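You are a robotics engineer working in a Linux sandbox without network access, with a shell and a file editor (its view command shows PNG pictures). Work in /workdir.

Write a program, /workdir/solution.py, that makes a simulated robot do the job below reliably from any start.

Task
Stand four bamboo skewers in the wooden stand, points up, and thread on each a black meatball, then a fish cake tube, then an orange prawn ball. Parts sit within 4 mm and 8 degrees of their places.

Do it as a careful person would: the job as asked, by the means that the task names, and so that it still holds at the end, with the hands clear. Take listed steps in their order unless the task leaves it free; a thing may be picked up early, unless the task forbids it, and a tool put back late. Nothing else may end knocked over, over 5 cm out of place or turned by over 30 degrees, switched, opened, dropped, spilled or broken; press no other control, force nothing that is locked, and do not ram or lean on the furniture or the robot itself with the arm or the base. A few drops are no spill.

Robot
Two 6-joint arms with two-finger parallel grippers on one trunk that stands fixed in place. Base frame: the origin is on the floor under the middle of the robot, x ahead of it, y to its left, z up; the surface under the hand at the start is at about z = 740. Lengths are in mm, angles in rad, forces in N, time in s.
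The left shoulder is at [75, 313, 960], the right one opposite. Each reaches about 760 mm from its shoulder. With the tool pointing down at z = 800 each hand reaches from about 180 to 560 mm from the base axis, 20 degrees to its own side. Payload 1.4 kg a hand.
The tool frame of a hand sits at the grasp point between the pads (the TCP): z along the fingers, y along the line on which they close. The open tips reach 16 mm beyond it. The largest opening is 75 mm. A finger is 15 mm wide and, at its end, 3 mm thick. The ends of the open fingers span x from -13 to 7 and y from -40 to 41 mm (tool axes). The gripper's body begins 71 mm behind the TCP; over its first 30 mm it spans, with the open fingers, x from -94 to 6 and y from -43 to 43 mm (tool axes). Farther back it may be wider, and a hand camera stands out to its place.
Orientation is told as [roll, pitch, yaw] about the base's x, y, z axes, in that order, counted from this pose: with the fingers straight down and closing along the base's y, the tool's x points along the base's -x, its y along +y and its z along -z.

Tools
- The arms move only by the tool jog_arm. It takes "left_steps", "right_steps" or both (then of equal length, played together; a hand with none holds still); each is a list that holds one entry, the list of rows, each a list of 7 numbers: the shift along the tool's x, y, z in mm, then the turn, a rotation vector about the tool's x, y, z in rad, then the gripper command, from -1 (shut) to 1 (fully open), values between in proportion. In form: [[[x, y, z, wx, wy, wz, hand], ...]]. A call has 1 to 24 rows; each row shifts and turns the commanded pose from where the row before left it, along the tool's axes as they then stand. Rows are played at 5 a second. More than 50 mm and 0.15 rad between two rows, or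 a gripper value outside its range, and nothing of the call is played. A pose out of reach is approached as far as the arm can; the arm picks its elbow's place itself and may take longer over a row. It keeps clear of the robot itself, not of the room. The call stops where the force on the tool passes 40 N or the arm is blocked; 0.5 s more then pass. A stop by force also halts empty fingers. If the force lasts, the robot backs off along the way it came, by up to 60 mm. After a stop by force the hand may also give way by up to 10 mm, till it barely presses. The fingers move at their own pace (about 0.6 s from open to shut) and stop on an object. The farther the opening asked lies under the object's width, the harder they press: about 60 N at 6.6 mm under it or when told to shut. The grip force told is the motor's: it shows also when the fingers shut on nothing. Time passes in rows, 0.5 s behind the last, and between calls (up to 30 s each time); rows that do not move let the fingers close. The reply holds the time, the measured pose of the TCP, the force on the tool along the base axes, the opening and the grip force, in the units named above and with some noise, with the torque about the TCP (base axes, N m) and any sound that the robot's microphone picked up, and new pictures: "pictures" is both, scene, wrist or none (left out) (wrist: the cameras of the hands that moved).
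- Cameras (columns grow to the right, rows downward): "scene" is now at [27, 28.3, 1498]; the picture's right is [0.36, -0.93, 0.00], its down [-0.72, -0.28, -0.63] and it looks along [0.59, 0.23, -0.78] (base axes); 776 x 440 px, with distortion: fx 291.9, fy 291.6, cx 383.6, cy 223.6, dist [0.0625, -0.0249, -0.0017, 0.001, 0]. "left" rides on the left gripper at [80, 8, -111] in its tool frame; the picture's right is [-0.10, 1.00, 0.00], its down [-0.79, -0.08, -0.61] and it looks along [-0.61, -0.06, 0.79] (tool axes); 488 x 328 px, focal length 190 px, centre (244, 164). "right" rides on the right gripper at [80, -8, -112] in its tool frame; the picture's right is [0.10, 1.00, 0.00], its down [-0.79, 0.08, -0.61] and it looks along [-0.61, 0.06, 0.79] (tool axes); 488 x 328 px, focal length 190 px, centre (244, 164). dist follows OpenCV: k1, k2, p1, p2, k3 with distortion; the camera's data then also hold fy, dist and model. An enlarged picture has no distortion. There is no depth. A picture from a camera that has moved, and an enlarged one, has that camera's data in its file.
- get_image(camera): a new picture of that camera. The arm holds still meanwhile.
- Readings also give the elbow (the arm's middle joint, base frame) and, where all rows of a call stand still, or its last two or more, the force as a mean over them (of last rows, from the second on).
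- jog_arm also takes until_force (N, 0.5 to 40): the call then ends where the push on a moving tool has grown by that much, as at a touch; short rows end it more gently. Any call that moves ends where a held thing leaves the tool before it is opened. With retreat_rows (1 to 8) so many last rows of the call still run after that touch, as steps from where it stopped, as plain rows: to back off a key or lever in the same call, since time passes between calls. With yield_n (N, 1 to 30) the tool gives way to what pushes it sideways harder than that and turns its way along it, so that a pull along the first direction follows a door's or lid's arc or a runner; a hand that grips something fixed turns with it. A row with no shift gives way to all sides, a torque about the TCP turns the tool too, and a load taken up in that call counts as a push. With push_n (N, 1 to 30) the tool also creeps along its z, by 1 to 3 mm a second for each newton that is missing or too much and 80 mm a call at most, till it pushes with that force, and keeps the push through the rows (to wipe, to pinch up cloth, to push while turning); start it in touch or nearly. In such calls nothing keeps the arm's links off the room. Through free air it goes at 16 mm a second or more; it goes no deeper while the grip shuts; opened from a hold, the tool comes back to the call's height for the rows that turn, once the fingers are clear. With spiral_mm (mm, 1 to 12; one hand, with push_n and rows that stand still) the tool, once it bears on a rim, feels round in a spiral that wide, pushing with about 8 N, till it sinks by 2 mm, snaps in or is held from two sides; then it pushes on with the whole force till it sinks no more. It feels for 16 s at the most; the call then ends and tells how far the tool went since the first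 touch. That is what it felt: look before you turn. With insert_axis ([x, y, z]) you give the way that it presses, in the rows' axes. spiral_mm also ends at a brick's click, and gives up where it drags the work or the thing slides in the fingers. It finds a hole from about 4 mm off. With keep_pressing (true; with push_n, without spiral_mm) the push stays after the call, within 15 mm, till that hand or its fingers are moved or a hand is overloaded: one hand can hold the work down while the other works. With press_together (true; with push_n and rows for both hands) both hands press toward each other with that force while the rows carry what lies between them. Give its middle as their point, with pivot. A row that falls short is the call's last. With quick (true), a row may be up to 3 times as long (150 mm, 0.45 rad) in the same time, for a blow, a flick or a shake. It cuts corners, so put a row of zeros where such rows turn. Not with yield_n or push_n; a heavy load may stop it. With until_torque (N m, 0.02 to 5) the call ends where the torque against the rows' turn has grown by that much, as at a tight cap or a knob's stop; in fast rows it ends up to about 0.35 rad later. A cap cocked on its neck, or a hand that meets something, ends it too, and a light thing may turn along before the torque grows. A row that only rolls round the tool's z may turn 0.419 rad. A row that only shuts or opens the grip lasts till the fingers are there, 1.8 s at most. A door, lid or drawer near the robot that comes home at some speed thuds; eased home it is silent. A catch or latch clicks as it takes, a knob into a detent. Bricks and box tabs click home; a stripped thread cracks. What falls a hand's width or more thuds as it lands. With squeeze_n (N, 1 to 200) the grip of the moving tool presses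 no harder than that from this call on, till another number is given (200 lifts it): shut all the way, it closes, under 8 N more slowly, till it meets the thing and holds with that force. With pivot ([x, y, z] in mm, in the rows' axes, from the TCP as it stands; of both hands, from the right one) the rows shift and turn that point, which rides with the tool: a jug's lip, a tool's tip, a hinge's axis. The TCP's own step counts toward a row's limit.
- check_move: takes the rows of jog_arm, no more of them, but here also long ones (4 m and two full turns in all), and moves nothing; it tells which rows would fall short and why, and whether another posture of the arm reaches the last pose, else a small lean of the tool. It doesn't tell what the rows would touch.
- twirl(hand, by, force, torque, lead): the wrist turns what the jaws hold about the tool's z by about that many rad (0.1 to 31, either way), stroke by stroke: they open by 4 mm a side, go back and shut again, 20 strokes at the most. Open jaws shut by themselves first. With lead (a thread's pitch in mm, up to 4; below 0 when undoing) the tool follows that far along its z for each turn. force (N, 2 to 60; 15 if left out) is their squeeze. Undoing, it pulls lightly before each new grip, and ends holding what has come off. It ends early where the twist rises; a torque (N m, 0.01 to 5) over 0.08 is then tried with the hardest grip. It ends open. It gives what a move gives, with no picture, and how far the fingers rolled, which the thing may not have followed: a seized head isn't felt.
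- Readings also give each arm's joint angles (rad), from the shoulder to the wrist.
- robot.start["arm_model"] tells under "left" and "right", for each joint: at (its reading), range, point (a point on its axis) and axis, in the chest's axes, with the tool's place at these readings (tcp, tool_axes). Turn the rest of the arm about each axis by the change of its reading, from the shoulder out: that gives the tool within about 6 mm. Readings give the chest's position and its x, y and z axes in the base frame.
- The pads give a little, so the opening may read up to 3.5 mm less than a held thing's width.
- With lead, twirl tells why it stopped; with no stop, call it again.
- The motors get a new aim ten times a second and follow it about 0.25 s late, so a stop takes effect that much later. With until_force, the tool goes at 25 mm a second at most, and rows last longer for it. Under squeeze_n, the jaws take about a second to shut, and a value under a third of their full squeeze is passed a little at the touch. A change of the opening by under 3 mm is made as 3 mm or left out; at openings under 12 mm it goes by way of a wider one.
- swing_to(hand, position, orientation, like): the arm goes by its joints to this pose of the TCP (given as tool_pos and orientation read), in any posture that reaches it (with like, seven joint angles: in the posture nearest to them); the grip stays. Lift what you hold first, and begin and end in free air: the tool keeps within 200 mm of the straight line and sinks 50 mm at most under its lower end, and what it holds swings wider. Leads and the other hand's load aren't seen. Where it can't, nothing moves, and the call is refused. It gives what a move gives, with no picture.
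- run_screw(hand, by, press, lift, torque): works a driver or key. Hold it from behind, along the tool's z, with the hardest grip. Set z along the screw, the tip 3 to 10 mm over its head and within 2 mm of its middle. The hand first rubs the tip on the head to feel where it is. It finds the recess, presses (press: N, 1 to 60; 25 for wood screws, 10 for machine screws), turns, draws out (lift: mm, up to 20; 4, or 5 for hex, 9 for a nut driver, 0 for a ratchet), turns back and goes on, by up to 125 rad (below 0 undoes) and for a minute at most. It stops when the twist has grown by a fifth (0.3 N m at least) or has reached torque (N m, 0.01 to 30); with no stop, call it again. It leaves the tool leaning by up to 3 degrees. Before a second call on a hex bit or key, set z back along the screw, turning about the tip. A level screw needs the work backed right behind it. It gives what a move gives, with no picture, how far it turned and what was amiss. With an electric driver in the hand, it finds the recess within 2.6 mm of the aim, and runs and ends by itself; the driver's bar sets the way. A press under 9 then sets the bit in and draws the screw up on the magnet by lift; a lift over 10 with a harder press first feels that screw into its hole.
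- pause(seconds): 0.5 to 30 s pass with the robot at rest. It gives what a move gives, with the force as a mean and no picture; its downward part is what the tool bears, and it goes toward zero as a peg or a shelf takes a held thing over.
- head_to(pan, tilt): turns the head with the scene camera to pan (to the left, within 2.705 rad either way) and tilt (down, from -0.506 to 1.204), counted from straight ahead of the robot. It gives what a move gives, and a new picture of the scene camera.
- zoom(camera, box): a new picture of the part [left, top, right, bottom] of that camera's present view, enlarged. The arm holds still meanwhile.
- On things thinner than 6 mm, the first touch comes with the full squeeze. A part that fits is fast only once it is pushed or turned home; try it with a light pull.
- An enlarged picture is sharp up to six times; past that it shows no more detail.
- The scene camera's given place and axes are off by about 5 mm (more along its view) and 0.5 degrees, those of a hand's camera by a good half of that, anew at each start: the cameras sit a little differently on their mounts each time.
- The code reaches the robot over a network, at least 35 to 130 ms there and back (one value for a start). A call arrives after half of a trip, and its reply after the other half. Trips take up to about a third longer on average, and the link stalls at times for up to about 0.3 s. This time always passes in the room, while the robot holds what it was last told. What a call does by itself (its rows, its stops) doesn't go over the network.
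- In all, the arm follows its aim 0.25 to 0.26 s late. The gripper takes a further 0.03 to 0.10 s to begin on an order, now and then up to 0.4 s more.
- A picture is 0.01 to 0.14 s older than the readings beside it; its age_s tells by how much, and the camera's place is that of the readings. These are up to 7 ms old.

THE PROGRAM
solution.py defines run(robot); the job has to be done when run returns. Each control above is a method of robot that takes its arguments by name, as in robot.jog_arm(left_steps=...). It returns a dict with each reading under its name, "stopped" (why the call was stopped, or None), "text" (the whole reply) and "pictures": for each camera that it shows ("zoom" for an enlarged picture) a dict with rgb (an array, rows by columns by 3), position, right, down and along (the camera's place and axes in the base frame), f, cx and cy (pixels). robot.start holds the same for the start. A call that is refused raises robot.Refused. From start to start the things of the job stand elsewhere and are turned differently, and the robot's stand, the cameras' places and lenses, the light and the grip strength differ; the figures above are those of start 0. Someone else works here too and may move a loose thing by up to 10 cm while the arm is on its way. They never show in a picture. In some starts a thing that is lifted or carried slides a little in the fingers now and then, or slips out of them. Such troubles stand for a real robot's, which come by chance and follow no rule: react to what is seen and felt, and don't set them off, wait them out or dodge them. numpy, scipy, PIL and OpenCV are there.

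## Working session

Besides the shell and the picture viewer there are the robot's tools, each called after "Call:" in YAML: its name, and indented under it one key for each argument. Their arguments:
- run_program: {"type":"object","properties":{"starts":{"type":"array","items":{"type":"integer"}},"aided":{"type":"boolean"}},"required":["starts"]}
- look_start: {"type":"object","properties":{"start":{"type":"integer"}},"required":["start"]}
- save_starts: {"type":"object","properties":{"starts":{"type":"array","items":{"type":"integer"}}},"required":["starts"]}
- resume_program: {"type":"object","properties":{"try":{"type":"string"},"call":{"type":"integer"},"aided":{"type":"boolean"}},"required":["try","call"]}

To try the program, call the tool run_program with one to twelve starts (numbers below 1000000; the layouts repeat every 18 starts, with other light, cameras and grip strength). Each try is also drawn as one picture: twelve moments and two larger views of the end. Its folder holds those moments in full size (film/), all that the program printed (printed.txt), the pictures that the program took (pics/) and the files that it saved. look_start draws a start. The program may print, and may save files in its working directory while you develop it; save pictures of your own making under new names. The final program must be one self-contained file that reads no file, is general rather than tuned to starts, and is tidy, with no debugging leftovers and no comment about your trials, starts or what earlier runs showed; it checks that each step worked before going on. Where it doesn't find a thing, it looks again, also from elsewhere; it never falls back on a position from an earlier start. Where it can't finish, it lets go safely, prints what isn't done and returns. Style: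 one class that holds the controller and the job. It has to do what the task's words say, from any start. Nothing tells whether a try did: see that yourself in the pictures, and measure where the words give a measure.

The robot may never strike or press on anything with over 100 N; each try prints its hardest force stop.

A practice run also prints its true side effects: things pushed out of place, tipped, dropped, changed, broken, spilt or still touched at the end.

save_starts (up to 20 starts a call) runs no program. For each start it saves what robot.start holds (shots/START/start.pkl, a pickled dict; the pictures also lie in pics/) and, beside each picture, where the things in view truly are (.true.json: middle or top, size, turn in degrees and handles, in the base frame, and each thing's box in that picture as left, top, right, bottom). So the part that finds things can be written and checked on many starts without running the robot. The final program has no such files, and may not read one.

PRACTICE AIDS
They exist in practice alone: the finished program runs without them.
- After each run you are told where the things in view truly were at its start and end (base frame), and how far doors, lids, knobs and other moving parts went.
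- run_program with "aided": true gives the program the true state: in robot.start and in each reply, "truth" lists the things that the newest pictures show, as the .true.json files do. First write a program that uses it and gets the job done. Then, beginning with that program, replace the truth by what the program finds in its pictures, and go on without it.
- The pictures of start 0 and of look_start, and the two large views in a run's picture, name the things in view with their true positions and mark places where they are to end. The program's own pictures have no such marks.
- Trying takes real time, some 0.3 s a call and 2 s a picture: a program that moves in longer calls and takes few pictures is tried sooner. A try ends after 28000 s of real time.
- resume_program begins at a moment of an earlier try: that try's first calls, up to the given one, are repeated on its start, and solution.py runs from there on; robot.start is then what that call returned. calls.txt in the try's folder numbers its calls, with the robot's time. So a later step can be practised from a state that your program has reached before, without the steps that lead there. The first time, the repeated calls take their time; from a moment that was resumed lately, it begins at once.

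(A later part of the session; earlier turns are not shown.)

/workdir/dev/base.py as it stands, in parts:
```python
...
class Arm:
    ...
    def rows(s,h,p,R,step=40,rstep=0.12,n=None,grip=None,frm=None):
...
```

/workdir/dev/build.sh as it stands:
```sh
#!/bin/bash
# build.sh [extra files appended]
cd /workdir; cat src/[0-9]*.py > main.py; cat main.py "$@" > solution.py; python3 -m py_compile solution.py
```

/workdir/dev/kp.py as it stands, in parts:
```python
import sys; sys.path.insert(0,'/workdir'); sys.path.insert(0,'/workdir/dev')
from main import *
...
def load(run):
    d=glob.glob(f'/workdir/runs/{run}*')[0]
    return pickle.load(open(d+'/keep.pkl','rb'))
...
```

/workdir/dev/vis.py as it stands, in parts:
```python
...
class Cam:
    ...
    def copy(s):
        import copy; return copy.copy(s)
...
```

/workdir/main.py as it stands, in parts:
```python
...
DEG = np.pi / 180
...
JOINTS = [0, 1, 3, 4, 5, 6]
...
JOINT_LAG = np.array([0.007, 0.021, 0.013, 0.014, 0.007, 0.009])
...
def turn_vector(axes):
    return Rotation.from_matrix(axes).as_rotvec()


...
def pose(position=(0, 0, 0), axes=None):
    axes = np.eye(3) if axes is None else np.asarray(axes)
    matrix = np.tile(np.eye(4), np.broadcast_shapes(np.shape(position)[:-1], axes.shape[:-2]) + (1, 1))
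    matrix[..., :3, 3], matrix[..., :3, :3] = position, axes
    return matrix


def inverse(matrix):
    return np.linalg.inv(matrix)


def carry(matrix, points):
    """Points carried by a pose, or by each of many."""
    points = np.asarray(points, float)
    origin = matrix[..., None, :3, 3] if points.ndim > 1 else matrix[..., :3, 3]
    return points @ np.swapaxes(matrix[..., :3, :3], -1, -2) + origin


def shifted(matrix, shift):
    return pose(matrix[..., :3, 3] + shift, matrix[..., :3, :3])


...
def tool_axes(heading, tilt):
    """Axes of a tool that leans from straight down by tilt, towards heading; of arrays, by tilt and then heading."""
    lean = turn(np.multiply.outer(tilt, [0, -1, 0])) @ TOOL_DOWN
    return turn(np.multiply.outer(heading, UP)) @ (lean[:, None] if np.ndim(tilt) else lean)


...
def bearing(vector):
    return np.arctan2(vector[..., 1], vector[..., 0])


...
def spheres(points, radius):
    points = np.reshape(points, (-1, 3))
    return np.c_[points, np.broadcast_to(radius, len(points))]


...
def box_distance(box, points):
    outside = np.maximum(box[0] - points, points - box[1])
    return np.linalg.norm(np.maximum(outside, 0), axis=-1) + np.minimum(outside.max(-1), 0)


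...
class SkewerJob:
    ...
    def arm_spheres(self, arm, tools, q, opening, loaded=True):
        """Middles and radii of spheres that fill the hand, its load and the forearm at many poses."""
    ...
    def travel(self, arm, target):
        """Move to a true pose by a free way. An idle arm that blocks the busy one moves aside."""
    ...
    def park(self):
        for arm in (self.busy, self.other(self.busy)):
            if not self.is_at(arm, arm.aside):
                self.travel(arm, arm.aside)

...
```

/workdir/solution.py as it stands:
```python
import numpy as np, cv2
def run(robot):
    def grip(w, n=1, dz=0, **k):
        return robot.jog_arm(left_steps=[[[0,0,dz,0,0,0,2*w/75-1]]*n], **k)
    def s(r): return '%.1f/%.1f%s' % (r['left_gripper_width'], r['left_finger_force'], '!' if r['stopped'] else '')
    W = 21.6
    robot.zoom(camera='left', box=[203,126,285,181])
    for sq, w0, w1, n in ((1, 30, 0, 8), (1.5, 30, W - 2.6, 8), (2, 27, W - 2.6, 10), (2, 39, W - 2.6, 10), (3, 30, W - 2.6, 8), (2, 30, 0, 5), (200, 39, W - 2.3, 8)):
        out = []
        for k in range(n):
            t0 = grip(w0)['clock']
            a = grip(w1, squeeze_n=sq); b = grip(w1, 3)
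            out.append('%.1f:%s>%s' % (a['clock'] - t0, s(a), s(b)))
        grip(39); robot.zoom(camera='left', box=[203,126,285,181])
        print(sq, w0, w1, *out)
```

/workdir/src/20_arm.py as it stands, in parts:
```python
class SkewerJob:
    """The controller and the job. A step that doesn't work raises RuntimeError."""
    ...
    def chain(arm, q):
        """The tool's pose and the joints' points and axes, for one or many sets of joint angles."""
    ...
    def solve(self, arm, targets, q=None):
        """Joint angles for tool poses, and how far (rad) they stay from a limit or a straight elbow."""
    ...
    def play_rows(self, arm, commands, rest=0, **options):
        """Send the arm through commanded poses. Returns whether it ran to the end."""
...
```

View /tmp/m.png

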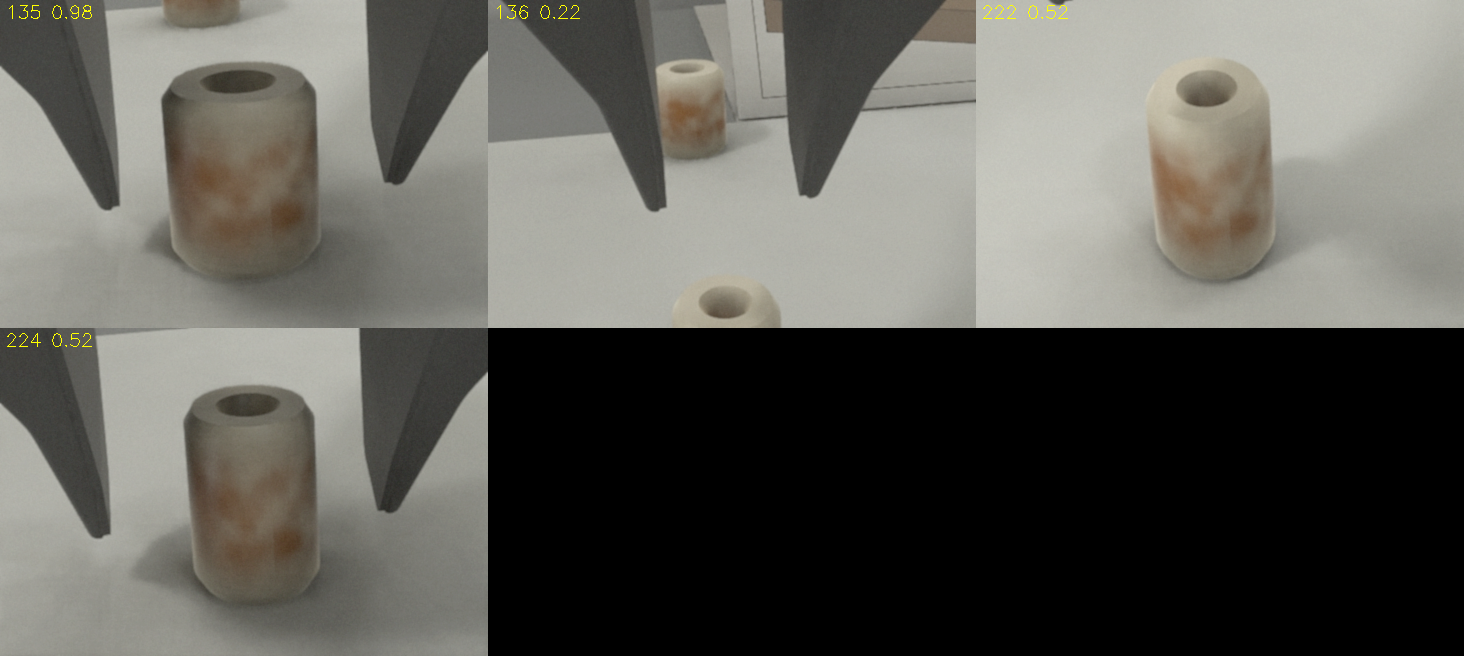

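```bash
cd /workdir; cat > dev/p3.py <<'E'
def run(robot):
    j = SkewerJob(robot); j.park(); arm = j.left
    def check(T):
        far = shifted(T, [150, 0, 30]); mid = pose([450, 300, 1000], T[:3,:3]); last = arm.command; rows = []
        for P in (mid, far, T):
            st = inverse(last) @ P; rows.append([*st[:3, 3].tolist(), *turn_vector(st[:3, :3]).tolist(), 1.0]); last = P
        return robot.check_move(left_steps=[rows])
    said = set()
    for z in (790, 900):
      for tilt, h in ((50, 0), (30, 0), (50, -45), (0, -45)):
        out = []
        for y in (300, 200, 100, 0, -100):
            for x in range(200, 460, 20):
                T = pose([x, y, z], tool_axes(h * DEG, tilt * DEG)); q, m = j.solve(arm, T)
                if m < 0.02: why = 'ik'; continue
                r = check(T)
                if r['every row is in reach']: break
                why = 'cm'
                if len(said) < 3 and r['text'][:60] not in said: said.add(r['text'][:60]); print(r['text'][:400])
            pts = j.chain(arm, q)[1]
            out.append('y%d x%d %s j3%s j4%s' % (y, x, why if x > 200 else '', np.int32(pts[3]), np.int32(pts[4])))
        print(z, tilt, h, ' | '.join(out))
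E
dev/build.sh dev/p3.py
```

```text
(no output)
```

Call:
run_program:
  starts: [16]

```text
start 16: the program crashed; ended at 8 s after 9 calls; force stops 0; side effects: none; picture: runs/014_start16/film.png
truly, at the start (base frame, mm): bamboo skewer middle [662.0, -220.0, 834.0], turned -90.0 degrees; pierced meatball middle [337.0, 19.0, 753.0], turned -147.0 degrees; fish cake tube middle [555.0, -177.0, 763.0], turned -66.0 degrees; pierced prawn ball middle [440.0, -324.0, 762.0], turned 122.0 degrees; bamboo skewer middle [662.0, -260.0, 834.0], turned -90.0 degrees; pierced meatball middle [341.0, 63.0, 752.0], turned 85.0 degrees; fish cake tube middle [555.0, 297.0, 763.0], turned 42.0 degrees; pierced prawn ball middle [373.0, -233.0, 752.0], turned -170.0 degrees; bamboo skewer middle [662.0, -300.0, 834.0], turned -90.0 degrees; pierced meatball middle [356.0, 141.0, 752.0], turned -178.0 degrees; fish cake tube middle [613.0, -50.0, 763.0], turned -3.0 degrees; pierced prawn ball middle [329.0, -340.0, 753.0], turned 125.0 degrees; bamboo skewer middle [662.0, -340.0, 834.0], turned -90.0 degrees; pierced meatball middle [413.0, 246.0, 762.0], turned 77.0 degrees; fish cake tube middle [695.0, 222.0, 763.0], turned 136.0 degrees; pierced prawn ball middle [343.0, -130.0, 752.0], turned 10.0 degrees
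truly, at the end (base frame, mm): bamboo skewer middle [662.0, -220.0, 834.0], turned -90.0 degrees; pierced meatball middle [337.0, 19.0, 753.0], turned -147.0 degrees; fish cake tube middle [555.0, -177.0, 763.0], turned -66.0 degrees; pierced prawn ball middle [440.0, -324.0, 762.0], turned 122.0 degrees; bamboo skewer middle [662.0, -260.0, 834.0], turned -90.0 degrees; pierced meatball middle [341.0, 63.0, 752.0], turned 85.0 degrees; fish cake tube middle [555.0, 297.0, 763.0], turned 42.0 degrees; pierced prawn ball middle [373.0, -233.0, 752.0], turned -170.0 degrees; bamboo skewer middle [662.0, -300.0, 834.0], turned -90.0 degrees; pierced meatball middle [356.0, 141.0, 752.0], turned -178.0 degrees; fish cake tube middle [613.0, -50.0, 763.0], turned -3.0 degrees; pierced prawn ball middle [329.0, -340.0, 753.0], turned 125.0 degrees; bamboo skewer middle [662.0, -340.0, 834.0], turned -90.0 degrees; pierced meatball middle [413.0, 246.0, 762.0], turned 77.0 degrees; fish cake tube middle [695.0, 222.0, 763.0], turned 136.0 degrees; pierced prawn ball middle [343.0, -130.0, 752.0], turned 10.0 degrees
every row is in reach
Traceback (most recent call last):
  File "solution.py", line 1756, in run
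    if r['every row is in reach']: break
       ~^^^^^^^^^^^^^^^^^^^^^^^^^
KeyError: 'every row is in reach'
```

```bash
cd /workdir; sed -i "s/if r\['every row is in reach'\]: break/if 'every row is in reach' in r: break/" dev/p3.py; dev/build.sh dev/p3.py
```

```text
(no output)
```

Call:
run_program:
  starts: [16]
  aided: true

```text
start 16: the program ran to its end; ended at 21 s after 220 calls; force stops 0; side effects: none; picture: runs/015_start16/film.png
truly, at the start (base frame, mm): bamboo skewer middle [662.0, -220.0, 834.0], turned -90.0 degrees; pierced meatball middle [337.0, 19.0, 753.0], turned -147.0 degrees; fish cake tube middle [555.0, -177.0, 763.0], turned -66.0 degrees; pierced prawn ball middle [440.0, -324.0, 762.0], turned 122.0 degrees; bamboo skewer middle [662.0, -260.0, 834.0], turned -90.0 degrees; pierced meatball middle [341.0, 63.0, 752.0], turned 85.0 degrees; fish cake tube middle [555.0, 297.0, 763.0], turned 42.0 degrees; pierced prawn ball middle [373.0, -233.0, 752.0], turned -170.0 degrees; bamboo skewer middle [662.0, -300.0, 834.0], turned -90.0 degrees; pierced meatball middle [356.0, 141.0, 752.0], turned -178.0 degrees; fish cake tube middle [613.0, -50.0, 763.0], turned -3.0 degrees; pierced prawn ball middle [329.0, -340.0, 753.0], turned 125.0 degrees; bamboo skewer middle [662.0, -340.0, 834.0], turned -90.0 degrees; pierced meatball middle [413.0, 246.0, 762.0], turned 77.0 degrees; fish cake tube middle [695.0, 222.0, 763.0], turned 136.0 degrees; pierced prawn ball middle [343.0, -130.0, 752.0], turned 10.0 degrees
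truly, at the end (base frame, mm): bamboo skewer middle [662.0, -220.0, 834.0], turned -90.0 degrees; pierced meatball middle [337.0, 19.0, 753.0], turned -147.0 degrees; fish cake tube middle [555.0, -177.0, 763.0], turned -66.0 degrees; pierced prawn ball middle [440.0, -324.0, 762.0], turned 122.0 degrees; bamboo skewer middle [662.0, -260.0, 834.0], turned -90.0 degrees; pierced meatball middle [341.0, 63.0, 752.0], turned 85.0 degrees; fish cake tube middle [555.0, 297.0, 763.0], turned 42.0 degrees; pierced prawn ball middle [373.0, -233.0, 752.0], turned -170.0 degrees; bamboo skewer middle [662.0, -300.0, 834.0], turned -90.0 degrees; pierced meatball middle [356.0, 141.0, 752.0], turned -178.0 degrees; fish cake tube middle [613.0, -50.0, 763.0], turned -3.0 degrees; pierced prawn ball middle [329.0, -340.0, 753.0], turned 125.0 degrees; bamboo skewer middle [662.0, -340.0, 834.0], turned -90.0 degrees; pierced meatball middle [413.0, 246.0, 762.0], turned 77.0 degrees; fish cake tube middle [695.0, 222.0, 763.0], turned 136.0 degrees; pierced prawn ball middle [343.0, -130.0, 752.0], turned 10.0 degrees
sture reaches the last pose from here)
790 50 0 y300 x340 ik j3[184 299 978] j4[266 299 960] | y200 x340 cm j3[194 225 981] j4[264 186 959] | y100 x340 cm j3[209 134 988] j4[261  77 955] | y0 x340 cm j3[220  33 993] j4[258 -28 951] | y-100 x340 cm j3[227 -70 997] j4[ 255 -132  948]
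790 30 0 y300 x320 cm j3[ 237  299 1020] j4[309 299 975] | y200 x320 cm j3[ 243  214 1021] j4[306 185 974] | y100 x320 cm j3[ 253  119 1024] j4[301  75 971] | y0 x320 cm j3[ 261   19 1026] j4[296 -30 968] | y-100 x320 cm j3[ 265  -82 1027] j4[ 293 -133  966]
790 50 -45 y300 x280 cm j3[184 358 999] j4[243 385 945] | y200 x300 ik j3[178 279 983] j4[257 265 958] | y100 x280 cm j3[167 207 978] j4[229 153 960] | y0 x280 cm j3[179 117 978] j4[223  48 960] | y-100 x280 cm j3[187  20 980] j4[220 -53 960]
left hand would fall short: row 1, 3 (row 1: joint 4 at its end (1 is at the shoulder); short by 30.0 mm and 0.14 rad; no clear posture reaches the last pose from here; it does with the tool turned by [0.0, 0.262, 0.0] rad about the base axes)
left hand would fall short: row 1 (row 1: joint 4 at its end (1 is at the shoulder); short by 30.0 mm and 0.14 rad; another posture of the arm reaches the last pose)
790 0 -45 y300 x440 cm j3[ 471  268 1030] j4[510 265 956] | y200 x440 cm j3[ 471  168 1030] j4[508 156 956] | y100 x440 cm j3[ 471   68 1030] j4[505  49 956] | y0 x440 cm j3[ 471  -31 1030] j4[501 -55 956] | y-100 x440 ik j3[211 140 968] j4[269  80 954]
900 50 0 y300 x280 cm j3[ 124  299 1088] j4[ 206  299 1070] | y200 x200  j3[  89  228 1108] j4[ 114  166 1056] | y100 x200  j3[  97  116 1112] j4[ 108   62 1049] | y0 x200  j3[  99   11 1113] j4[ 106  -38 1046] | y-100 x200  j3[  99  -91 1114] j4[ 104 -139 1045]
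900 30 0 y300 x280 cm j3[ 197  299 1130] j4[ 269  299 1085] | y200 x200  j3[ 136  219 1134] j4[ 180  173 1080] | y100 x200  j3[ 147  116 1137] j4[ 171   65 1075] | y0 x200  j3[ 151   12 1138] j4[ 166  -37 1072] | y-100 x200  j3[ 152  -90 1139] j4[ 164 -138 1071]
900 50 -45 y300 x200  j3[ 129  370 1114] j4[ 157  398 1040] | y200 x240 cm j3[ 118  284 1092] j4[ 196  262 1068] | y100 x200  j3[ 103  219 1089] j4[ 142  147 1070] | y0 x200  j3[ 114  121 1091] j4[ 137   44 1069] | y-100 x200  j3[ 119   21 1092] j4[ 135  -57 1068]
900 0 -45 y300 x440 cm j3[ 471  268 1140] j4[ 510  265 1066] | y200 x440 cm j3[ 471  168 1140] j4[ 508  156 1066] | y100 x440 cm j3[ 471   68 1140] j4[ 505   49 1066] | y0 x440 ik j3[178 204 996] j4[243 152 999] | y-100 x440 ik j3[188 165 996] j4[245 104 995]
```

```bash
cd /workdir; cat > dev/p3.py <<'E'
import re, pickle
def run(robot):
    j = SkewerJob(robot); j.park(); rng = np.random.default_rng(1); data = []; why = {}
    for arm in j.arms:
        def check(T):
            last = arm.command; rows = []
            for P in (pose([400, 330 * arm.side, 950], tool_axes(0, 25 * DEG)), shifted(T, [60, 0, 40]), T):
                st = inverse(last) @ P; rows.append([*st[:3, 3].tolist(), *turn_vector(st[:3, :3]).tolist(), 0.0]); last = P
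            return robot.check_move(**{arm.name + '_steps': [rows]})['text']
        n = 0
        while n < 350:
            p = np.array([rng.uniform(220, 400), rng.uniform(-200, 450) * arm.side, rng.choice([752, 765, 800, 850, 950]) + rng.uniform(0, 15)])
            T = pose(p, tool_axes(bearing(p - arm.points[0]) + rng.uniform(-80, 80) * DEG, rng.uniform(-25, 58) * DEG))
            if j.solve(arm, np.array([T, shifted(T, [60, 0, 40])]))[1].min() < 0.03: continue
            n += 1; t = check(T); data.append((arm.name, T, t))
            k = re.sub(r'[-0-9.]+', '#', t)[:130]; why[k] = why.get(k, 0) + 1
    pickle.dump(data, open('cm.pkl', 'wb'))
    for k, v in sorted(why.items(), key=lambda x: -x[1])[:6]: print(v, k)
E
dev/build.sh dev/p3.py
```

```text
(no output)
```

Call:
run_program:
  starts: [16]
  aided: true

```text
start 16: the program ran to its end; ended at 51 s after 702 calls; force stops 0; side effects: none; picture: runs/016_start16/film.png
truly, at the start (base frame, mm): bamboo skewer middle [662.0, -220.0, 834.0], turned -90.0 degrees; pierced meatball middle [337.0, 19.0, 753.0], turned -147.0 degrees; fish cake tube middle [555.0, -177.0, 763.0], turned -66.0 degrees; pierced prawn ball middle [440.0, -324.0, 762.0], turned 122.0 degrees; bamboo skewer middle [662.0, -260.0, 834.0], turned -90.0 degrees; pierced meatball middle [341.0, 63.0, 752.0], turned 85.0 degrees; fish cake tube middle [555.0, 297.0, 763.0], turned 42.0 degrees; pierced prawn ball middle [373.0, -233.0, 752.0], turned -170.0 degrees; bamboo skewer middle [662.0, -300.0, 834.0], turned -90.0 degrees; pierced meatball middle [356.0, 141.0, 752.0], turned -178.0 degrees; fish cake tube middle [613.0, -50.0, 763.0], turned -3.0 degrees; pierced prawn ball middle [329.0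, -340.0, 753.0], turned 125.0 degrees; bamboo skewer middle [662.0, -340.0, 834.0], turned -90.0 degrees; pierced meatball middle [413.0, 246.0, 762.0], turned 77.0 degrees; fish cake tube middle [695.0, 222.0, 763.0], turned 136.0 degrees; pierced prawn ball middle [343.0, -130.0, 752.0], turned 10.0 degrees
truly, at the end (base frame, mm): bamboo skewer middle [662.0, -220.0, 834.0], turned -90.0 degrees; pierced meatball middle [337.0, 19.0, 753.0], turned -147.0 degrees; fish cake tube middle [555.0, -177.0, 763.0], turned -66.0 degrees; pierced prawn ball middle [440.0, -324.0, 762.0], turned 122.0 degrees; bamboo skewer middle [662.0, -260.0, 834.0], turned -90.0 degrees; pierced meatball middle [341.0, 63.0, 752.0], turned 85.0 degrees; fish cake tube middle [555.0, 297.0, 763.0], turned 42.0 degrees; pierced prawn ball middle [373.0, -233.0, 752.0], turned -170.0 degrees; bamboo skewer middle [662.0, -300.0, 834.0], turned -90.0 degrees; pierced meatball middle [356.0, 141.0, 752.0], turned -178.0 degrees; fish cake tube middle [613.0, -50.0, 763.0], turned -3.0 degrees; pierced prawn ball middle [329.0, -340.0, 753.0], turned 125.0 degrees; bamboo skewer middle [662.0, -340.0, 834.0], turned -90.0 degrees; pierced meatball middle [413.0, 246.0, 762.0], turned 77.0 degrees; fish cake tube middle [695.0, 222.0, 763.0], turned 136.0 degrees; pierced prawn ball middle [343.0, -130.0, 752.0], turned 10.0 degrees
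640 every row is in reach
32 left hand would fall short: row # (row #: the arm would meet the robot's body; short by # mm and # rad; no clear posture reaches t
24 right hand would fall short: row # (row #: the arm would meet the robot's body; short by # mm and # rad; no clear posture reaches 
2 left hand would fall short: row #, # (row #: the arm would meet the robot's body; short by # mm and # rad; no clear posture reache
2 right hand would fall short: row #, # (row #: the arm would meet the robot's body; short by # mm and # rad; no clear posture reach
```

```bash
cd /workdir; cat > /tmp/t21.py <<'E'
import sys;sys.path.insert(0,'/workdir/dev')
from kp import *
class R: start=pickle.load(open('/workdir/shots/16/start.pkl','rb'))
j=SkewerJob(R());D=pickle.load(open('/workdir/runs/016_start16/cm.pkl','rb'))
S=[];bad=[]
for n,T,t in D:
    a=j.left if n=='left' else j.right
    q=j.solve(a,T[None])[0];m,r=j.arm_spheres(a,T[None],q,37);S.append(spheres(m[0],r));bad.append('short' in t)
S=np.array(S);bad=np.array(bad)
res=[]
for x in range(100,300,10):
  for z in range(700,900,10):
    for y in (300,400,500,700):
      g=(box_distance(np.array([[-300,-y,0],[x,y,z]]),S[...,:3])-S[...,3]).min(1)
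      thr=g[bad].max();res.append(((g[~bad]<thr).sum(),x,z,y,round(thr,1)))
print(sorted(res)[:12])
for (n,T,t),b in list(zip(D,bad)):
    if b and j.random.random()<.25: print(n,T[:3,3].round(),carry(T,[80,0,-111]).round(),t[t.index('short by'):][:20])
E
python3 /tmp/t21.py
```

```text
[(np.int64(72), 100, 870, 400, np.float64(76.5)), (np.int64(74), 110, 880, 400, np.float64(65.5)), (np.int64(74), 120, 890, 400, np.float64(55.5)), (np.int64(75), 100, 880, 400, np.float64(75.5)), (np.int64(76), 100, 860, 400, np.float64(80.3)), (np.int64(76), 100, 870, 500, np.float64(76.5)), (np.int64(76), 100, 870, 700, np.float64(76.5)), (np.int64(76), 110, 890, 400, np.float64(65.5)), (np.int64(77), 110, 870, 400, np.float64(70.3)), (np.int64(79), 100, 860, 500, np.float64(80.3)), (np.int64(79), 100, 860, 700, np.float64(80.3)), (np.int64(79), 100, 880, 500, np.float64(75.5))]
left [244.  51. 757.] [147.  40. 853.] short by 21.0 mm and
left [231. 216. 753.] [234. 257. 883.] short by 9.0 mm and 
left [244. 324. 761.] [144. 403. 811.] short by 48.0 mm and
left [262.  62. 753.] [157. 123. 815.] short by 33.0 mm and
left [244.  42. 806.] [123.   3. 859.] short by 16.0 mm and
left [ 223. -135.  808.] [145. -25. 832.] short by 41.0 mm and
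left [266. 158. 768.] [156. 124. 842.] short by 32.0 mm and
left [ 229. -121.  770.] [242. -43. 882.] short by 17.0 mm and
right [270.  35. 758.] [156.  36. 833.] short by 39.0 mm and
right [231. 127. 807.] [144.  34. 857.] short by 17.0 mm and
right [ 280. -189.  803.] [183. -92. 801.] short by 12.0 mm and
right [ 274. -113.  809.] [ 156. -166.  851.] short by 27.0 mm and
right [229.  39. 776.] [112. -25. 811.] short by 33.0 mm and
right [ 222. -168.  764.] [ 120. -246.  811.] short by 13.0 mm and
right [ 220. -355.  863.] [  90. -386.  892.] short by 5.0 mm and 
```

```bash
cd /workdir; cat >> /tmp/t21.py <<'E'
im=np.full((600,1200,3),255,np.uint8)
for (n,T,t),b in zip(D,bad):
    a=j.left if n=='left' else j.right
    c=carry(T@a.mount,[0,0,-11]);p=T[:3,3]
    cv2.circle(im,(int(c[0]*1.6),int((1080-c[2])*1.7)),3,(0,0,255) if b else (0,160,0),-1)
    if c[0]>200 or c[2]>900: cv2.circle(im,(600+int((p[0]-150)*2),int((1080-p[2])*1.7)),3,(0,0,255) if b else (0,160,0),-1)
for x in range(100,400,50): cv2.putText(im,str(x),(int(x*1.6),590),0,.4,(0,0,0));cv2.line(im,(int(x*1.6),0),(int(x*1.6),580),(200,200,200))
for x in range(200,450,50): cv2.putText(im,str(x),(600+(x-150)*2,590),0,.4,(0,0,0));cv2.line(im,(600+(x-150)*2,0),(600+(x-150)*2,580),(200,200,200))
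for z in range(750,1080,50): cv2.putText(im,str(z),(0,int((1080-z)*1.7)),0,.4,(0,0,0));cv2.line(im,(30,int((1080-z)*1.7)),(1200,int((1080-z)*1.7)),(200,200,200))
cv2.imwrite('/tmp/m.png',im)
E
python3 /tmp/t21.py >/dev/null
```

```text
(no output)
```

View /tmp/m.png

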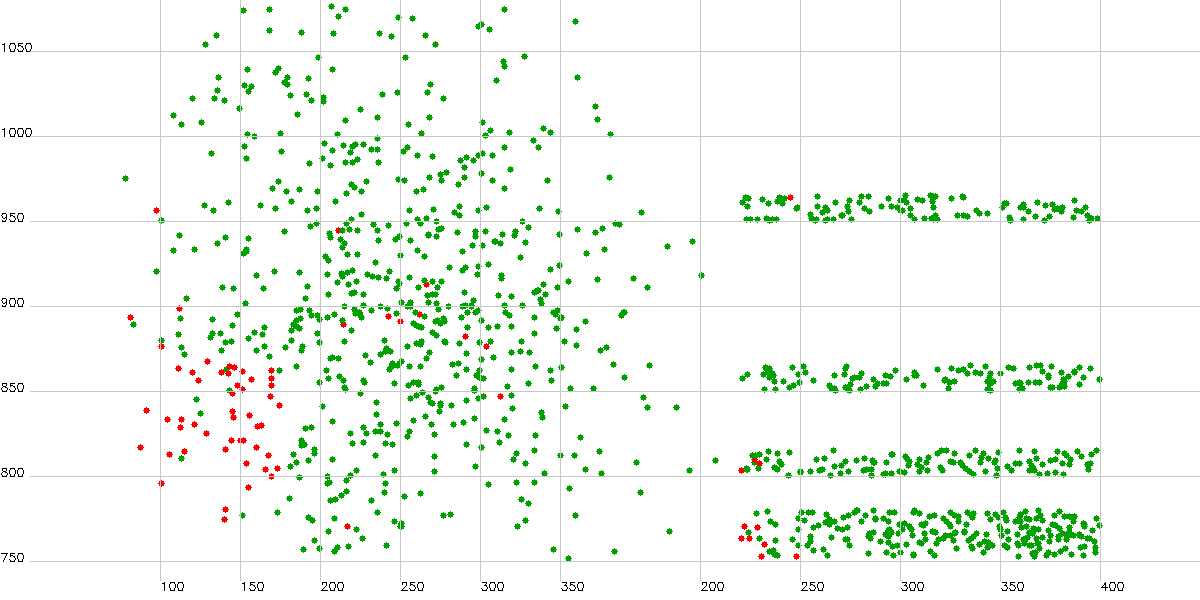

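```bash
cd /workdir/runs; sed -n 497,545p 011_start6/log.txt | cut -c1-175; echo; sed -n 104,185p 011_start6/log.txt | grep -v "look#" | cut -c1-165 | head -75
```

```text
 377.6 c312   fit#106 meatball share 0.95 moved [-0.54 -0.01 -0.09] [0. 0. 0.] est-true [0.2 0.7 0.1] tilt 0.2/0.0
 377.6 c312  STEP
 377.6 c312  thread left skewer[476.2  31.4 761.7]
 377.6 c312   travel left P[473.6  31.9 955.3] z[ 0.57 -0.08 -0.82]
 382.0 c313    drive left 16 dq [  545   343 -1132   843   263   396] err [-0.5  3.6 -1.5 10.9  2.8  3.4] [-1.39  1.7  -2.16] F [-4.1, 4.0, -2.3] w 23.9 2.7 
 382.0 c313   watch right
 382.0 c313   glide left P[473.6  31.9 940.3] z[ 0.57 -0.08 -0.82] 7
 383.4 c314    drive left 2 dq [  0  -3  60 -72  -4  -4] err [-0.3 -0.9 -0.8 -7.7 -2.4  2.1] [ 1.46 -1.42  1.38] F [4.4, -4.5, 0.8] w 23.9 2.3 
 383.4 c314   sight_threading left skewer[476.2  31.4 761.7]
 384.2 c315    look#107 left True [ 0.35 -0.26  0.04] [-0.04  0.1   0.02]
 384.2 c317    fit#108 meatball share 0.69 moved [-0.75  0.17  0.41] [0. 0. 0.] est-true [-0.8 -0.1  0.4] tilt 0.5/0.0
 384.2 c317    fit#109 meatball share 0.70 moved [-0.77  0.18  0.42] [0. 0. 0.] est-true [-0.8 -0.1  0.4] tilt 0.5/0.0
 384.2 c317    fit#110 skewer share 1.00 moved [-0.12  0.3  -0.09] [-0.17 -0.28 -0.02] est-true [-1.5  0.5 -0.1] tilt 0.3/0.0
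 384.2 c317    = [ 3.18 -1.94 24.49]
 384.2 c317   enter left [ 9.38 -0.1  17.49] [474.83  31.98 909.91] 11 0.60
 384.2 c317    settle left [ 9.38 -0.1  17.49] [475.05  31.83 913.41] [0.60,0.60,1.50] [ -30.26   21.6  -478.79]
 385.9 c318     drive left 1 dq [ 0 15  0 12 -1  0] err [-0.6 -0.3  0.7  3.5  0.6 -0.7] [-0.59  0.92 -0.41] F [2.6, -1.7, 2.1] w 23.9 2.7 
 387.1 c319     drive left 1 dq [ 0  0  0 -4  0  0] err [ 1.6  3.8  0.3 -0.8  3.5  2.8] [-0.14 -0.27 -1.76] F [-0.2, 0.5, 2.1] w 23.9 2.2 
 387.1 c319     = True
 388.4 c320    drive left 2 dq [ 0 28  0  0  0  0] err [ 0.2  0.6  1.3 -3.5 -1.6 -2.7] [ 0.17 -0.45 -0.48] F [-1.2, 1.9, 0.6] w 23.9 2.6 
 388.4 c320    = True
 388.4 c320   sight_threading left skewer[475.5  31.6 761.9]
 389.2 c321    look#111 left True [-0.22 -0.11  0.11] [-0.05  0.01 -0.06]
 389.2 c323    fit#112 meatball share 0.72 moved [-0.18  0.1   0.12] [0. 0. 0.] est-true [-0.5 -0.1  0.2] tilt 2.7/3.0
 389.2 c323    fit#113 skewer share 0.99 moved [ 0.11  0.09 -0.01] [-0.47 -1.18 -0.02] est-true [-1.4  0.7 -0. ] tilt 1.3/1.0
 389.2 c323    = [ 1.44 -0.4   1.24]
 389.2 c323   glide left P[472.   32.2 900.3] z[ 0.57 -0.08 -0.82] 4
 391.6 c324    drive left 5 dq [   2  -26  128 -150    6    1] err [ -0.1  11.2 -11.9  10.6  -1.   -0.5] [ 0.25 -0.28 -2.28] F [5.3, -3.4, 0.5] w 23.9 2.3 
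 391.6 c324   glide left P[472.8  31.8 887.7] z[ 0.57 -0.08 -0.82] 4
 393.2 c325    drive left 3 dq [  0   7  37 -53   0   0] err [ 0.4  1.6 -4.6  1.8  0.4  0.6] [ 0.63 -0.62  0.65] F [0.0, -0.6, 2.2] w 23.9 2.5 
 393.2 c325   glide left P[473.5  31.5 875.1] z[ 0.57 -0.08 -0.82] 4
 394.8 c326    drive left 4 dq [ -1  16  28 -44  -1  -1] err [ 1.   1.3  2.8 -3.3  0.4  1.5] [-0.42 -0.28 -1.23] F [1.0, 0.1, 1.9] w 23.9 2.7 
 394.8 c326   settle left [2.32 0.07 7.04] [475.67  31.25 868.  ] [0.60,0.60,2.00]
 394.8 c326    = True
 394.8 c326   let_go left
 395.9 c327    opening left 39.0 {} -> 39.1 0.1 
 395.9 c327   glide left P[473.   31.4 938.1] z[ 0.57 -0.08 -0.82] 8
 398.7 c328    drive left 9 dq [  -2  -59 -175  233   -1   -1] err [ 0.3  0.9 -0.4  2.4 -1.2 -2.9] [-0.53  0.09 -0.53] F [-0.4, 0.2, -2.0] w 39.1 0.0 
 399.5 c329   look#114 left True [ 0.35 -0.09  0.23] [-0.03 -0.01 -0.03]
 399.5 c331   fit#115 skewer share 0.69 moved [-0.27  0.46 -0.19] [-0.16 -3.7   0.06] est-true [-1.   0.6 -0.3] tilt 3.7/3.0
 399.5 c331   fit#116 meatball share 0.75 moved [-0.49 -0.52  1.81] [0. 0. 0.] est-true [-0.7  0.1  1.5] tilt 3.7/3.0
 399.5 c331   = True
 399.5 c331  STEP
 399.5 c331  fetch_food plan(left meatball[338.2 242.4 752.5] 1.70) skewer[475.5 -18.7 761.9]
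 399.5 c331   watch right
 399.5 c331   travel left P[318.5 246.5 804.6] z[ 0.56 -0.12 -0.82]
 405.0 c332    drive left 20 dq [-431 -560 1361 -852 -271 -396] err [  5.6   3.9   7.6 -11.4   5.9   5.4] [-1.4  -0.47 -1.72] F [-0.3, -0.1, 3.7] w 39.1 0.1 
 405.9 c333   look#117 left True [-0.97  0.59 -0.45] [-0.19 -0.06 -0.04]
 405.9 c334   fit#118 meatball share 0.93 moved [-0.75  0.44 -0.24] [0. 0. 0.] est-true [-0.5  0.7  0.3] tilt 0.0/0.0

 110.8 c76      drive right 1 dq [ 0  0  0 -9  4  0] err [-1.2  0.  -0.5 -7.3  0.8  2.1] [1.5  0.47 1.46] F [-3.0, -3.6, 1.6] w 1.9 54.9 
 112.0 c77      drive right 1 dq [ 0  0  0  8 -1  0] err [ 0.6  1.1 -5.2  3.4 -0.   0.8] [0.21 0.81 0.88] F [-3.9, -2.4, 0.7] w 1.9 54.8 
 113.0 c78      drive right 1 dq [0 0 0 3 0 0] err [ 0.   0.   0.  -2.8  0.   0. ] [0.33 0.34 0.48] F [-2.0, -1.6, 0.8] w 1.9 55.0 
 114.1 c79      drive right 1 dq [0 0 0 3 0 0] err [ 0.2  1.7 -2.2  4.8 -0.4 -0.6] [-0.37 -0.16 -0.92] F [-4.5, -3.1, 0.1] w 1.9 54.7 
 115.3 c80      drive right 1 dq [ 0  0  0 -2  0  0] err [-0.   0.7 -0.6 -7.7  0.4  0.9] [1.01 1.01 1.19] F [-3.1, -2.0, 0.9] w 1.9 54.8 
 115.3 c80      = False
 115.3 c80     = False
 115.3 c80    glide right P[476.3 130.8 888.6] z[ 0.54  0.62 -0.56] 7
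 116.7 c81     drive right 2 dq [ -4 -13 -17  41 -23 -25] err [ 0.5 -2.2  4.1 -3.5  0.2  3.9] [-0.55  0.07  0.21] F [-1.4, 1.2, -1.5] w 1.9 54.7 
 117.5 c84    fit#25 skewer share 0.94 moved [-0.04  0.1   0.33] [ 0.21  0.03 -1.03] est-true [-0.4  0.2  0.8] tilt 0.4/0.0
 117.5 c84    enter right [74.45  0.   51.13] [476.3  131.25 787.5 ] 6 0.35
 117.5 c84     settle right [74.45  0.   51.13] [476.96 131.92 791.  ] [0.35,0.35,1.50] [-111.91 -113.29 -589.26]
 119.1 c85      drive right 1 dq [  0  17   0 -13   4   0] err [ 0.  -5.3 -5.  -0.8  2.7 -7.1] [1.86 0.83 5.32] F [-1.7, -3.2, 1.9] w 1.9 54.3 
 120.4 c86      drive right 1 dq [ 0  8  0  6 -5  0] err [ 0.2  1.5 -1.5 -1.  -0.8 -1.6] [ 0.19  0.47 -0.07] F [1.5, 1.2, 1.2] w 1.9 55.0 
 121.4 c87      drive right 1 dq [ 0  0  0  2 -2  0] err [-0.5  0.1  1.  -3.6  3.5  0.8] [ 0.87 -0.36  0.11] F [-2.7, -2.3, -0.2] w 1.9 55.2 
 122.4 c88      drive right 1 dq [ 0  0  0  2 -4  0] err [-1.4  2.8 -0.3  1.  -6.4 -0.4] [-0.37 -0.1  -1.68] F [-4.3, -5.0, 0.0] w 1.9 54.6 
 123.7 c89      drive right 1 dq [ 0 -4  0 -1  2  0] err [-0.3  2.2 -2.8 -2.2  0.2 -1.5] [0.91 0.48 0.24] F [0.7, 0.9, -2.4] w 1.9 55.0 
 124.9 c90      drive right 1 dq [ 0  0  0  5 -1  0] err [ 2.  -2.1 -0.2  6.3  3.5  1.1] [-1.11 -0.13  0.27] F [0.2, 1.0, -2.5] w 2.3 54.6 
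 124.9 c90      = False
 124.9 c90     = False
 124.9 c90    glide right P[476.3 131.1 888.3] z[ 0.53  0.63 -0.56] 7
 126.3 c91     drive right 2 dq [ -3 -17   3   5 -11 -10] err [ 1.3 -2.   2.7  1.9  3.8 -1.5] [-0.7  -0.56 -0.29] F [3.2, 3.6, -0.9] w 2.3 55.0 
 127.1 c94    fit#27 skewer share 0.96 moved [ 0.16 -0.09  0.2 ] [-0.01 -0.06 -1.26] est-true [0.4 0.1 0.8] tilt 0.3/0.0
 127.1 c94    enter right [74.27 -0.18 51.05] [476.3  131.25 787.5 ] 6 0.35
 127.1 c94     settle right [74.27 -0.18 51.05] [476.97 131.92 791.  ] [0.35,0.35,1.50] [-112.7  -113.7  -588.03]
 128.7 c95      drive right 1 dq [  0  17   0 -19  -2   0] err [-0.3 -1.4  5.2  2.4 -2.4 -0.8] [-1.31 -1.1  -1.7 ] F [-2.4, -2.4, 1.5] w 2.3 55.0 
 130.0 c96      drive right 1 dq [ 0  0  0 -9  1  0] err [-0.5  5.9 -3.7  9.1 -1.  -1.9] [-0.59 -0.91 -3.55] F [-1.8, -1.5, 1.5] w 2.3 55.4 
 131.2 c97      drive right 1 dq [ 0 -4  0 -5 -1  0] err [ 0.6  0.3  2.5 -1.9 -1.7  0.9] [-0.74  0.21 -0.85] F [1.0, 2.2, -3.0] w 2.3 55.0 
 132.4 c98      drive right 1 dq [ 0 -2  0 -1  2  0] err [-0.7  3.1 -2.1 -3.4 -0.1 -0.8] [ 0.98  0.32 -0.41] F [2.2, 3.9, -2.6] w 2.3 54.6 
 133.7 c99      drive right 1 dq [ 0 -2  0  6  0  0] err [0.1 0.3 1.2 2.5 3.7 0.5] [-0.16 -0.93 -1.14] F [2.8, 3.3, -2.5] w 2.3 54.8 
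 134.9 c100     drive right 1 dq [ 0  0  0 -4 -2  0] err [ 0.1  0.2 -1.   2.  -0.2 -2.3] [-0.04 -0.05 -0.01] F [1.5, 2.4, -1.7] w 2.3 55.3 
 134.9 c100     = False
 134.9 c100    = False
 134.9 c100   glide right P[476.2 131.1 888.1] z[ 0.52  0.64 -0.56] 7
 136.3 c101    drive right 2 dq [ -5 -15  -6  20 -22  -9] err [ 1.5 -2.8 -2.5 -4.1  3.2  3. ] [0.73 1.42 3.31] F [0.7, -0.5, -2.0] w 2.3 55.3 
 137.1 c104   fit#29 skewer share 0.94 moved [0.07 0.05 0.37] [-0.11  0.06 -1.28] est-true [-0.2 -0.1  0.8] tilt 0.4/0.0
 137.1 c104   enter right [73.91 -0.2  50.91] [476.3  131.25 787.5 ] 6 0.35
 137.1 c104    settle right [73.91 -0.2  50.91] [476.95 131.9  791.  ] [0.35,0.35,1.50] [-110.45 -110.37 -591.84]
 138.7 c105     drive right 1 dq [ 0 20  0 -6  3  0] err [-1.3 -0.2 -1.4 -6.5  2.5 -5.8] [2.17 0.06 1.8 ] F [-3.7, -3.8, 1.0] w 2.3 54.8 
 140.0 c106     drive right 1 dq [ 0  2  0  8 -8  0] err [-0.5  2.7 -2.2 -1.4 -3.1 -2.9] [ 0.36  0.49 -0.47] F [-4.8, -3.4, -0.2] w 2.3 55.2 
 141.2 c107     drive right 1 dq [ 0 -2  0  3 -2  0] err [-0.4 -0.9  0.5  8.1 -0.5 -0.7] [-0.91 -1.21 -1.06] F [1.8, 3.0, -2.7] w 2.3 55.0 
 142.2 c108     drive right 1 dq [ 0  0  0 -9 -1  0] err [ 0.3  0.4 -4.   0.7 -3.5  0.5] [0.06 1.2  1.32] F [-0.6, -0.3, -0.9] w 2.3 54.6 
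 143.5 c109     drive right 1 dq [0 0 0 4 4 0] err [-1.3 -0.9 -0.  -3.9  3.  -0.7] [ 1.52 -0.39  1.2 ] F [1.6, 1.6, -2.1] w 2.3 54.9 
 144.7 c110     drive right 1 dq [ 0  2  0  4 -4  0] err [ 0.5 -0.1 -1.1 -1.1  0.1 -0.9] [0.2  0.52 0.7 ] F [-2.2, -1.4, 0.2] w 2.3 54.9 
 144.7 c110     = False
 144.7 c110    = False
 144.7 c110   glide right P[476.1 130.9 887.8] z[ 0.5   0.66 -0.56] 7
 145.9 c111    drive right 1 dq [ -4 -20  13   1 -17  -8] err [-0.4  4.9  2.5  2.5  1.2 -2.9] [-0.61 -1.37 -4.31] F [4.1, 3.8, -2.1] w 2.3 55.1 
 146.7 c114   fit#31 skewer share 0.93 moved [ 0.15  0.39 -0.34] [ 0.16 -0.03 -0.4 ] est-true [0.5 0.8 0.4] tilt 0.4/1.0
 146.7 c114   enter right [73.97 -0.09 51.44] [476.3  131.25 787.5 ] 6 0.35
 146.7 c114    settle right [73.97 -0.09 51.44] [477.   131.93 791.  ] [0.35,0.35,1.50] [-117.23 -115.39 -587.82]
 148.3 c115     drive right 1 dq [  0   9   0 -16  -3   0] err [  0.6  -4.4   8.7 -10.7   1.5  -1.1] [-0.16 -0.03  0.87] F [-3.6, -3.1, 1.2] w 2.3 54.8 
 149.3 c116     drive right 1 dq [ 0  2  0  1 -2  0] err [ 0.3 -2.5  1.  -1.6  4.   1.3] [ 0.46 -0.14  1.28] F [-1.5, -0.5, 3.4] w 2.3 55.4 
 150.5 c117     drive right 1 dq [ 0  2  0  0 -3  0] err [-1.2 -1.6 -0.5  0.  -1.1 -1.3] [ 0.59 -0.22  1.18] F [-0.3, 1.0, 2.1] w 2.3 55.2 
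 150.5 c117     = True
 151.7 c118    drive right 2 dq [ 0 17  0  0  0  0] err [-0.7 -0.4 -3.4  1.8 -5.9 -2.1] [0.09 0.77 1.32] F [-3.4, -2.2, 2.3] w 2.3 55.2 
 152.9 c119    drive right 2 dq [0 4 0 0 0 0] err [ 0.1  2.3  1.  -5.1 -0.   0.8] [ 0.24  0.34 -0.89] F [-3.0, -1.9, 1.3] w 2.3 55.0 
 152.9 c119    = True
 153.8 c122   fit#33 skewer share 0.94 moved [ 0.03  0.25 -0.29] [ 0.25  0.06 -0.22] est-true [0.2 1.  0.4] tilt 0.5/0.0
 153.8 c122   glide right P[475.9 130.9 863.4] z[ 0.5   0.66 -0.57] 4
 155.5 c123    drive right 2 dq [  3   9  19 -34   4  -6] err [ 2.2  2.2  0.8 -2.1 -4.5 -3.3] [-1.44  1.29 -1.19] F [1.8, 1.1, 2.6] w 2.3 54.9 
 155.5 c123   glide right P[475.9 130.9 854.4] z[ 0.5   0.66 -0.57] 4
 157.0 c124    drive right 2 dq [ -2  14   9 -24   5   4] err [ 2.4  0.2 -8.  12.5  0.   1.8] [-1.07  1.1   0.9 ] F [2.6, 2.5, 2.0] w 2.3 54.8 
 157.0 c124   settle right [ 1.66 -0.14  1.81] [476.3  131.25 851.5 ] [0.60,0.60,2.00]
 157.0 c124    = True
 157.0 c124   let_go right
 158.0 c125    opening right 16.0 {} -> 16.3 0.1 
 158.0 c125   glide right P[451.8  99.  852.4] z[ 0.5   0.66 -0.57] 8
 160.1 c126    drive right 5 dq [ -17 -129  247 -121  -11  -11] err [ 0.5 -5.   4.4  4.1  2.6  2.3] [-1.07 -1.13  0.33] F [5.8, 7.5, -2.5] w 16.3 0.1 
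 160.9 c129   fit#35 skewer share 0.94 moved [ 0.3   0.4  -0.11] [-0.12  0.04  0.09] est-true [ 0.4  0.6 -0.1] tilt 0.1/0.0
 160.9 c129  STEP
 160.9 c129  fetch_skewer
 160.9 c129   watch left
 160.9 c129   travel right P[ 623.3 -234.8  851.3] z[ 0.63  0.53 -0.57]
 166.0 c130    drive right 18 dq [-756  117 -226  239 -415 -356] err [-1.1 -2.8  6.6 -9.4  1.8 -5. ] [ 0.38 -1.05  0.36] F [-6.8, 0.8, 0.1] w 16.3 0.2 
```

```bash
cd /workdir; cat > dev/p3.py <<'E'
import pickle
def run(robot):
    j = SkewerJob(robot); j.park(); arm = j.right; D = []; rng = np.random.default_rng(1)
    j.travel(arm, pose([470, 30, 900], tool_axes(40 * DEG, 45 * DEG)))
    j.play_rows(arm, [], 3)
    c0 = j.solve(arm, arm.command, arm.q)[0]; off = arm.command @ inverse(j.chain(arm, c0)[0])
    def go(tag, cs, rest=0):
        j.play_rows(arm, list(off @ j.chain(arm, c0 + np.array(cs))[0]), rest)
        D.append((tag, np.array(cs), arm.q - c0, np.array(j.reply['right_joint angles'])[JOINTS] - c0, arm.read.copy(), j.reply['clock']))
    def centre():
        go('centre', [s * a * JOINT_LAG for a in (2.0, 1.6, 1.3, 1.0, 0.7) for s in (1, 1, -1, -1)] + [np.zeros(6)], 1)
    for k in (3, 1, 2, 0, 4):
        centre(); e = np.eye(6)[k]; L = JOINT_LAG[k]
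        for v in np.r_[np.arange(0.5 * L, 1.9 * L, 0.0015), np.arange(0.4 * L, -1.6 * L, -0.0015)]: go('ramp%d' % k, [e * v], 1)
    for n in range(3):
        centre()
        for i in range(4): go('wait', [np.zeros(6)], 5)
    for k in (3, 1, 2, 4):
        for h in (1.0, 1.2, 1.4, 1.6, 1.9):
            for s in (1, 1, -1, -1): go('pulse%d' % k, [np.eye(6)[k] * s * h * JOINT_LAG[k], np.zeros(6)], 0)
    for n in range(16):
        t = rng.normal(0, 0.004, 6)
        go('dither', [t + s * a * JOINT_LAG for a, s in zip(np.linspace(1.9, 0.6, 14), [1, -1] * 7)] + [t], 0)
    for n in range(12):
        t = rng.normal(0, 0.004, 6)
        go('dither2', [t + s * a * JOINT_LAG for a, s in zip(np.linspace(1.5, 0.6, 20), [1, 1, -1, -1] * 5)] + [t], 0)
    pickle.dump((D, c0), open('id.pkl', 'wb'))
E
dev/build.sh dev/p3.py
```

```text
(no output)
```

Call:
run_program:
  starts: [16]
  aided: true

```text
start 16: the program ran to its end; ended at 455 s after 288 calls; force stops 0; side effects: none; picture: runs/017_start16/film.png
truly, at the start (base frame, mm): bamboo skewer middle [662.0, -220.0, 834.0], turned -90.0 degrees; pierced meatball middle [337.0, 19.0, 753.0], turned -147.0 degrees; fish cake tube middle [555.0, -177.0, 763.0], turned -66.0 degrees; pierced prawn ball middle [440.0, -324.0, 762.0], turned 122.0 degrees; bamboo skewer middle [662.0, -260.0, 834.0], turned -90.0 degrees; pierced meatball middle [341.0, 63.0, 752.0], turned 85.0 degrees; fish cake tube middle [555.0, 297.0, 763.0], turned 42.0 degrees; pierced prawn ball middle [373.0, -233.0, 752.0], turned -170.0 degrees; bamboo skewer middle [662.0, -300.0, 834.0], turned -90.0 degrees; pierced meatball middle [356.0, 141.0, 752.0], turned -178.0 degrees; fish cake tube middle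 [613.0, -50.0, 763.0], turned -3.0 degrees; pierced prawn ball middle [329.0, -340.0, 753.0], turned 125.0 degrees; bamboo skewer middle [662.0, -340.0, 834.0], turned -90.0 degrees; pierced meatball middle [413.0, 246.0, 762.0], turned 77.0 degrees; fish cake tube middle [695.0, 222.0, 763.0], turned 136.0 degrees; pierced prawn ball middle [343.0, -130.0, 752.0], turned 10.0 degrees
truly, at the end (base frame, mm): bamboo skewer middle [662.0, -220.0, 834.0], turned -90.0 degrees; pierced meatball middle [337.0, 19.0, 753.0], turned -147.0 degrees; pierced prawn ball middle [440.0, -324.0, 762.0], turned 122.0 degrees; bamboo skewer middle [662.0, -260.0, 834.0], turned -90.0 degrees; pierced meatball middle [341.0, 63.0, 752.0], turned 85.0 degrees; fish cake tube middle [555.0, 297.0, 763.0], turned 42.0 degrees; pierced prawn ball middle [373.0, -233.0, 752.0], turned -170.0 degrees; bamboo skewer middle [662.0, -300.0, 834.0], turned -90.0 degrees; pierced meatball middle [356.0, 141.0, 752.0], turned -178.0 degrees; fish cake tube middle [613.0, -50.0, 763.0], turned -3.0 degrees; pierced prawn ball middle [329.0, -340.0, 753.0], turned 125.0 degrees; bamboo skewer middle [662.0, -340.0, 834.0], turned -90.0 degrees; pierced meatball middle [413.0, 246.0, 762.0], turned 77.0 degrees; fish cake tube middle [695.0, 222.0, 763.0], turned 136.0 degrees; pierced prawn ball middle [343.0, -130.0, 752.0], turned 10.0 degrees; skewer stand middle [477.0, -40.0, 769.0], turned -90.0 degrees
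```

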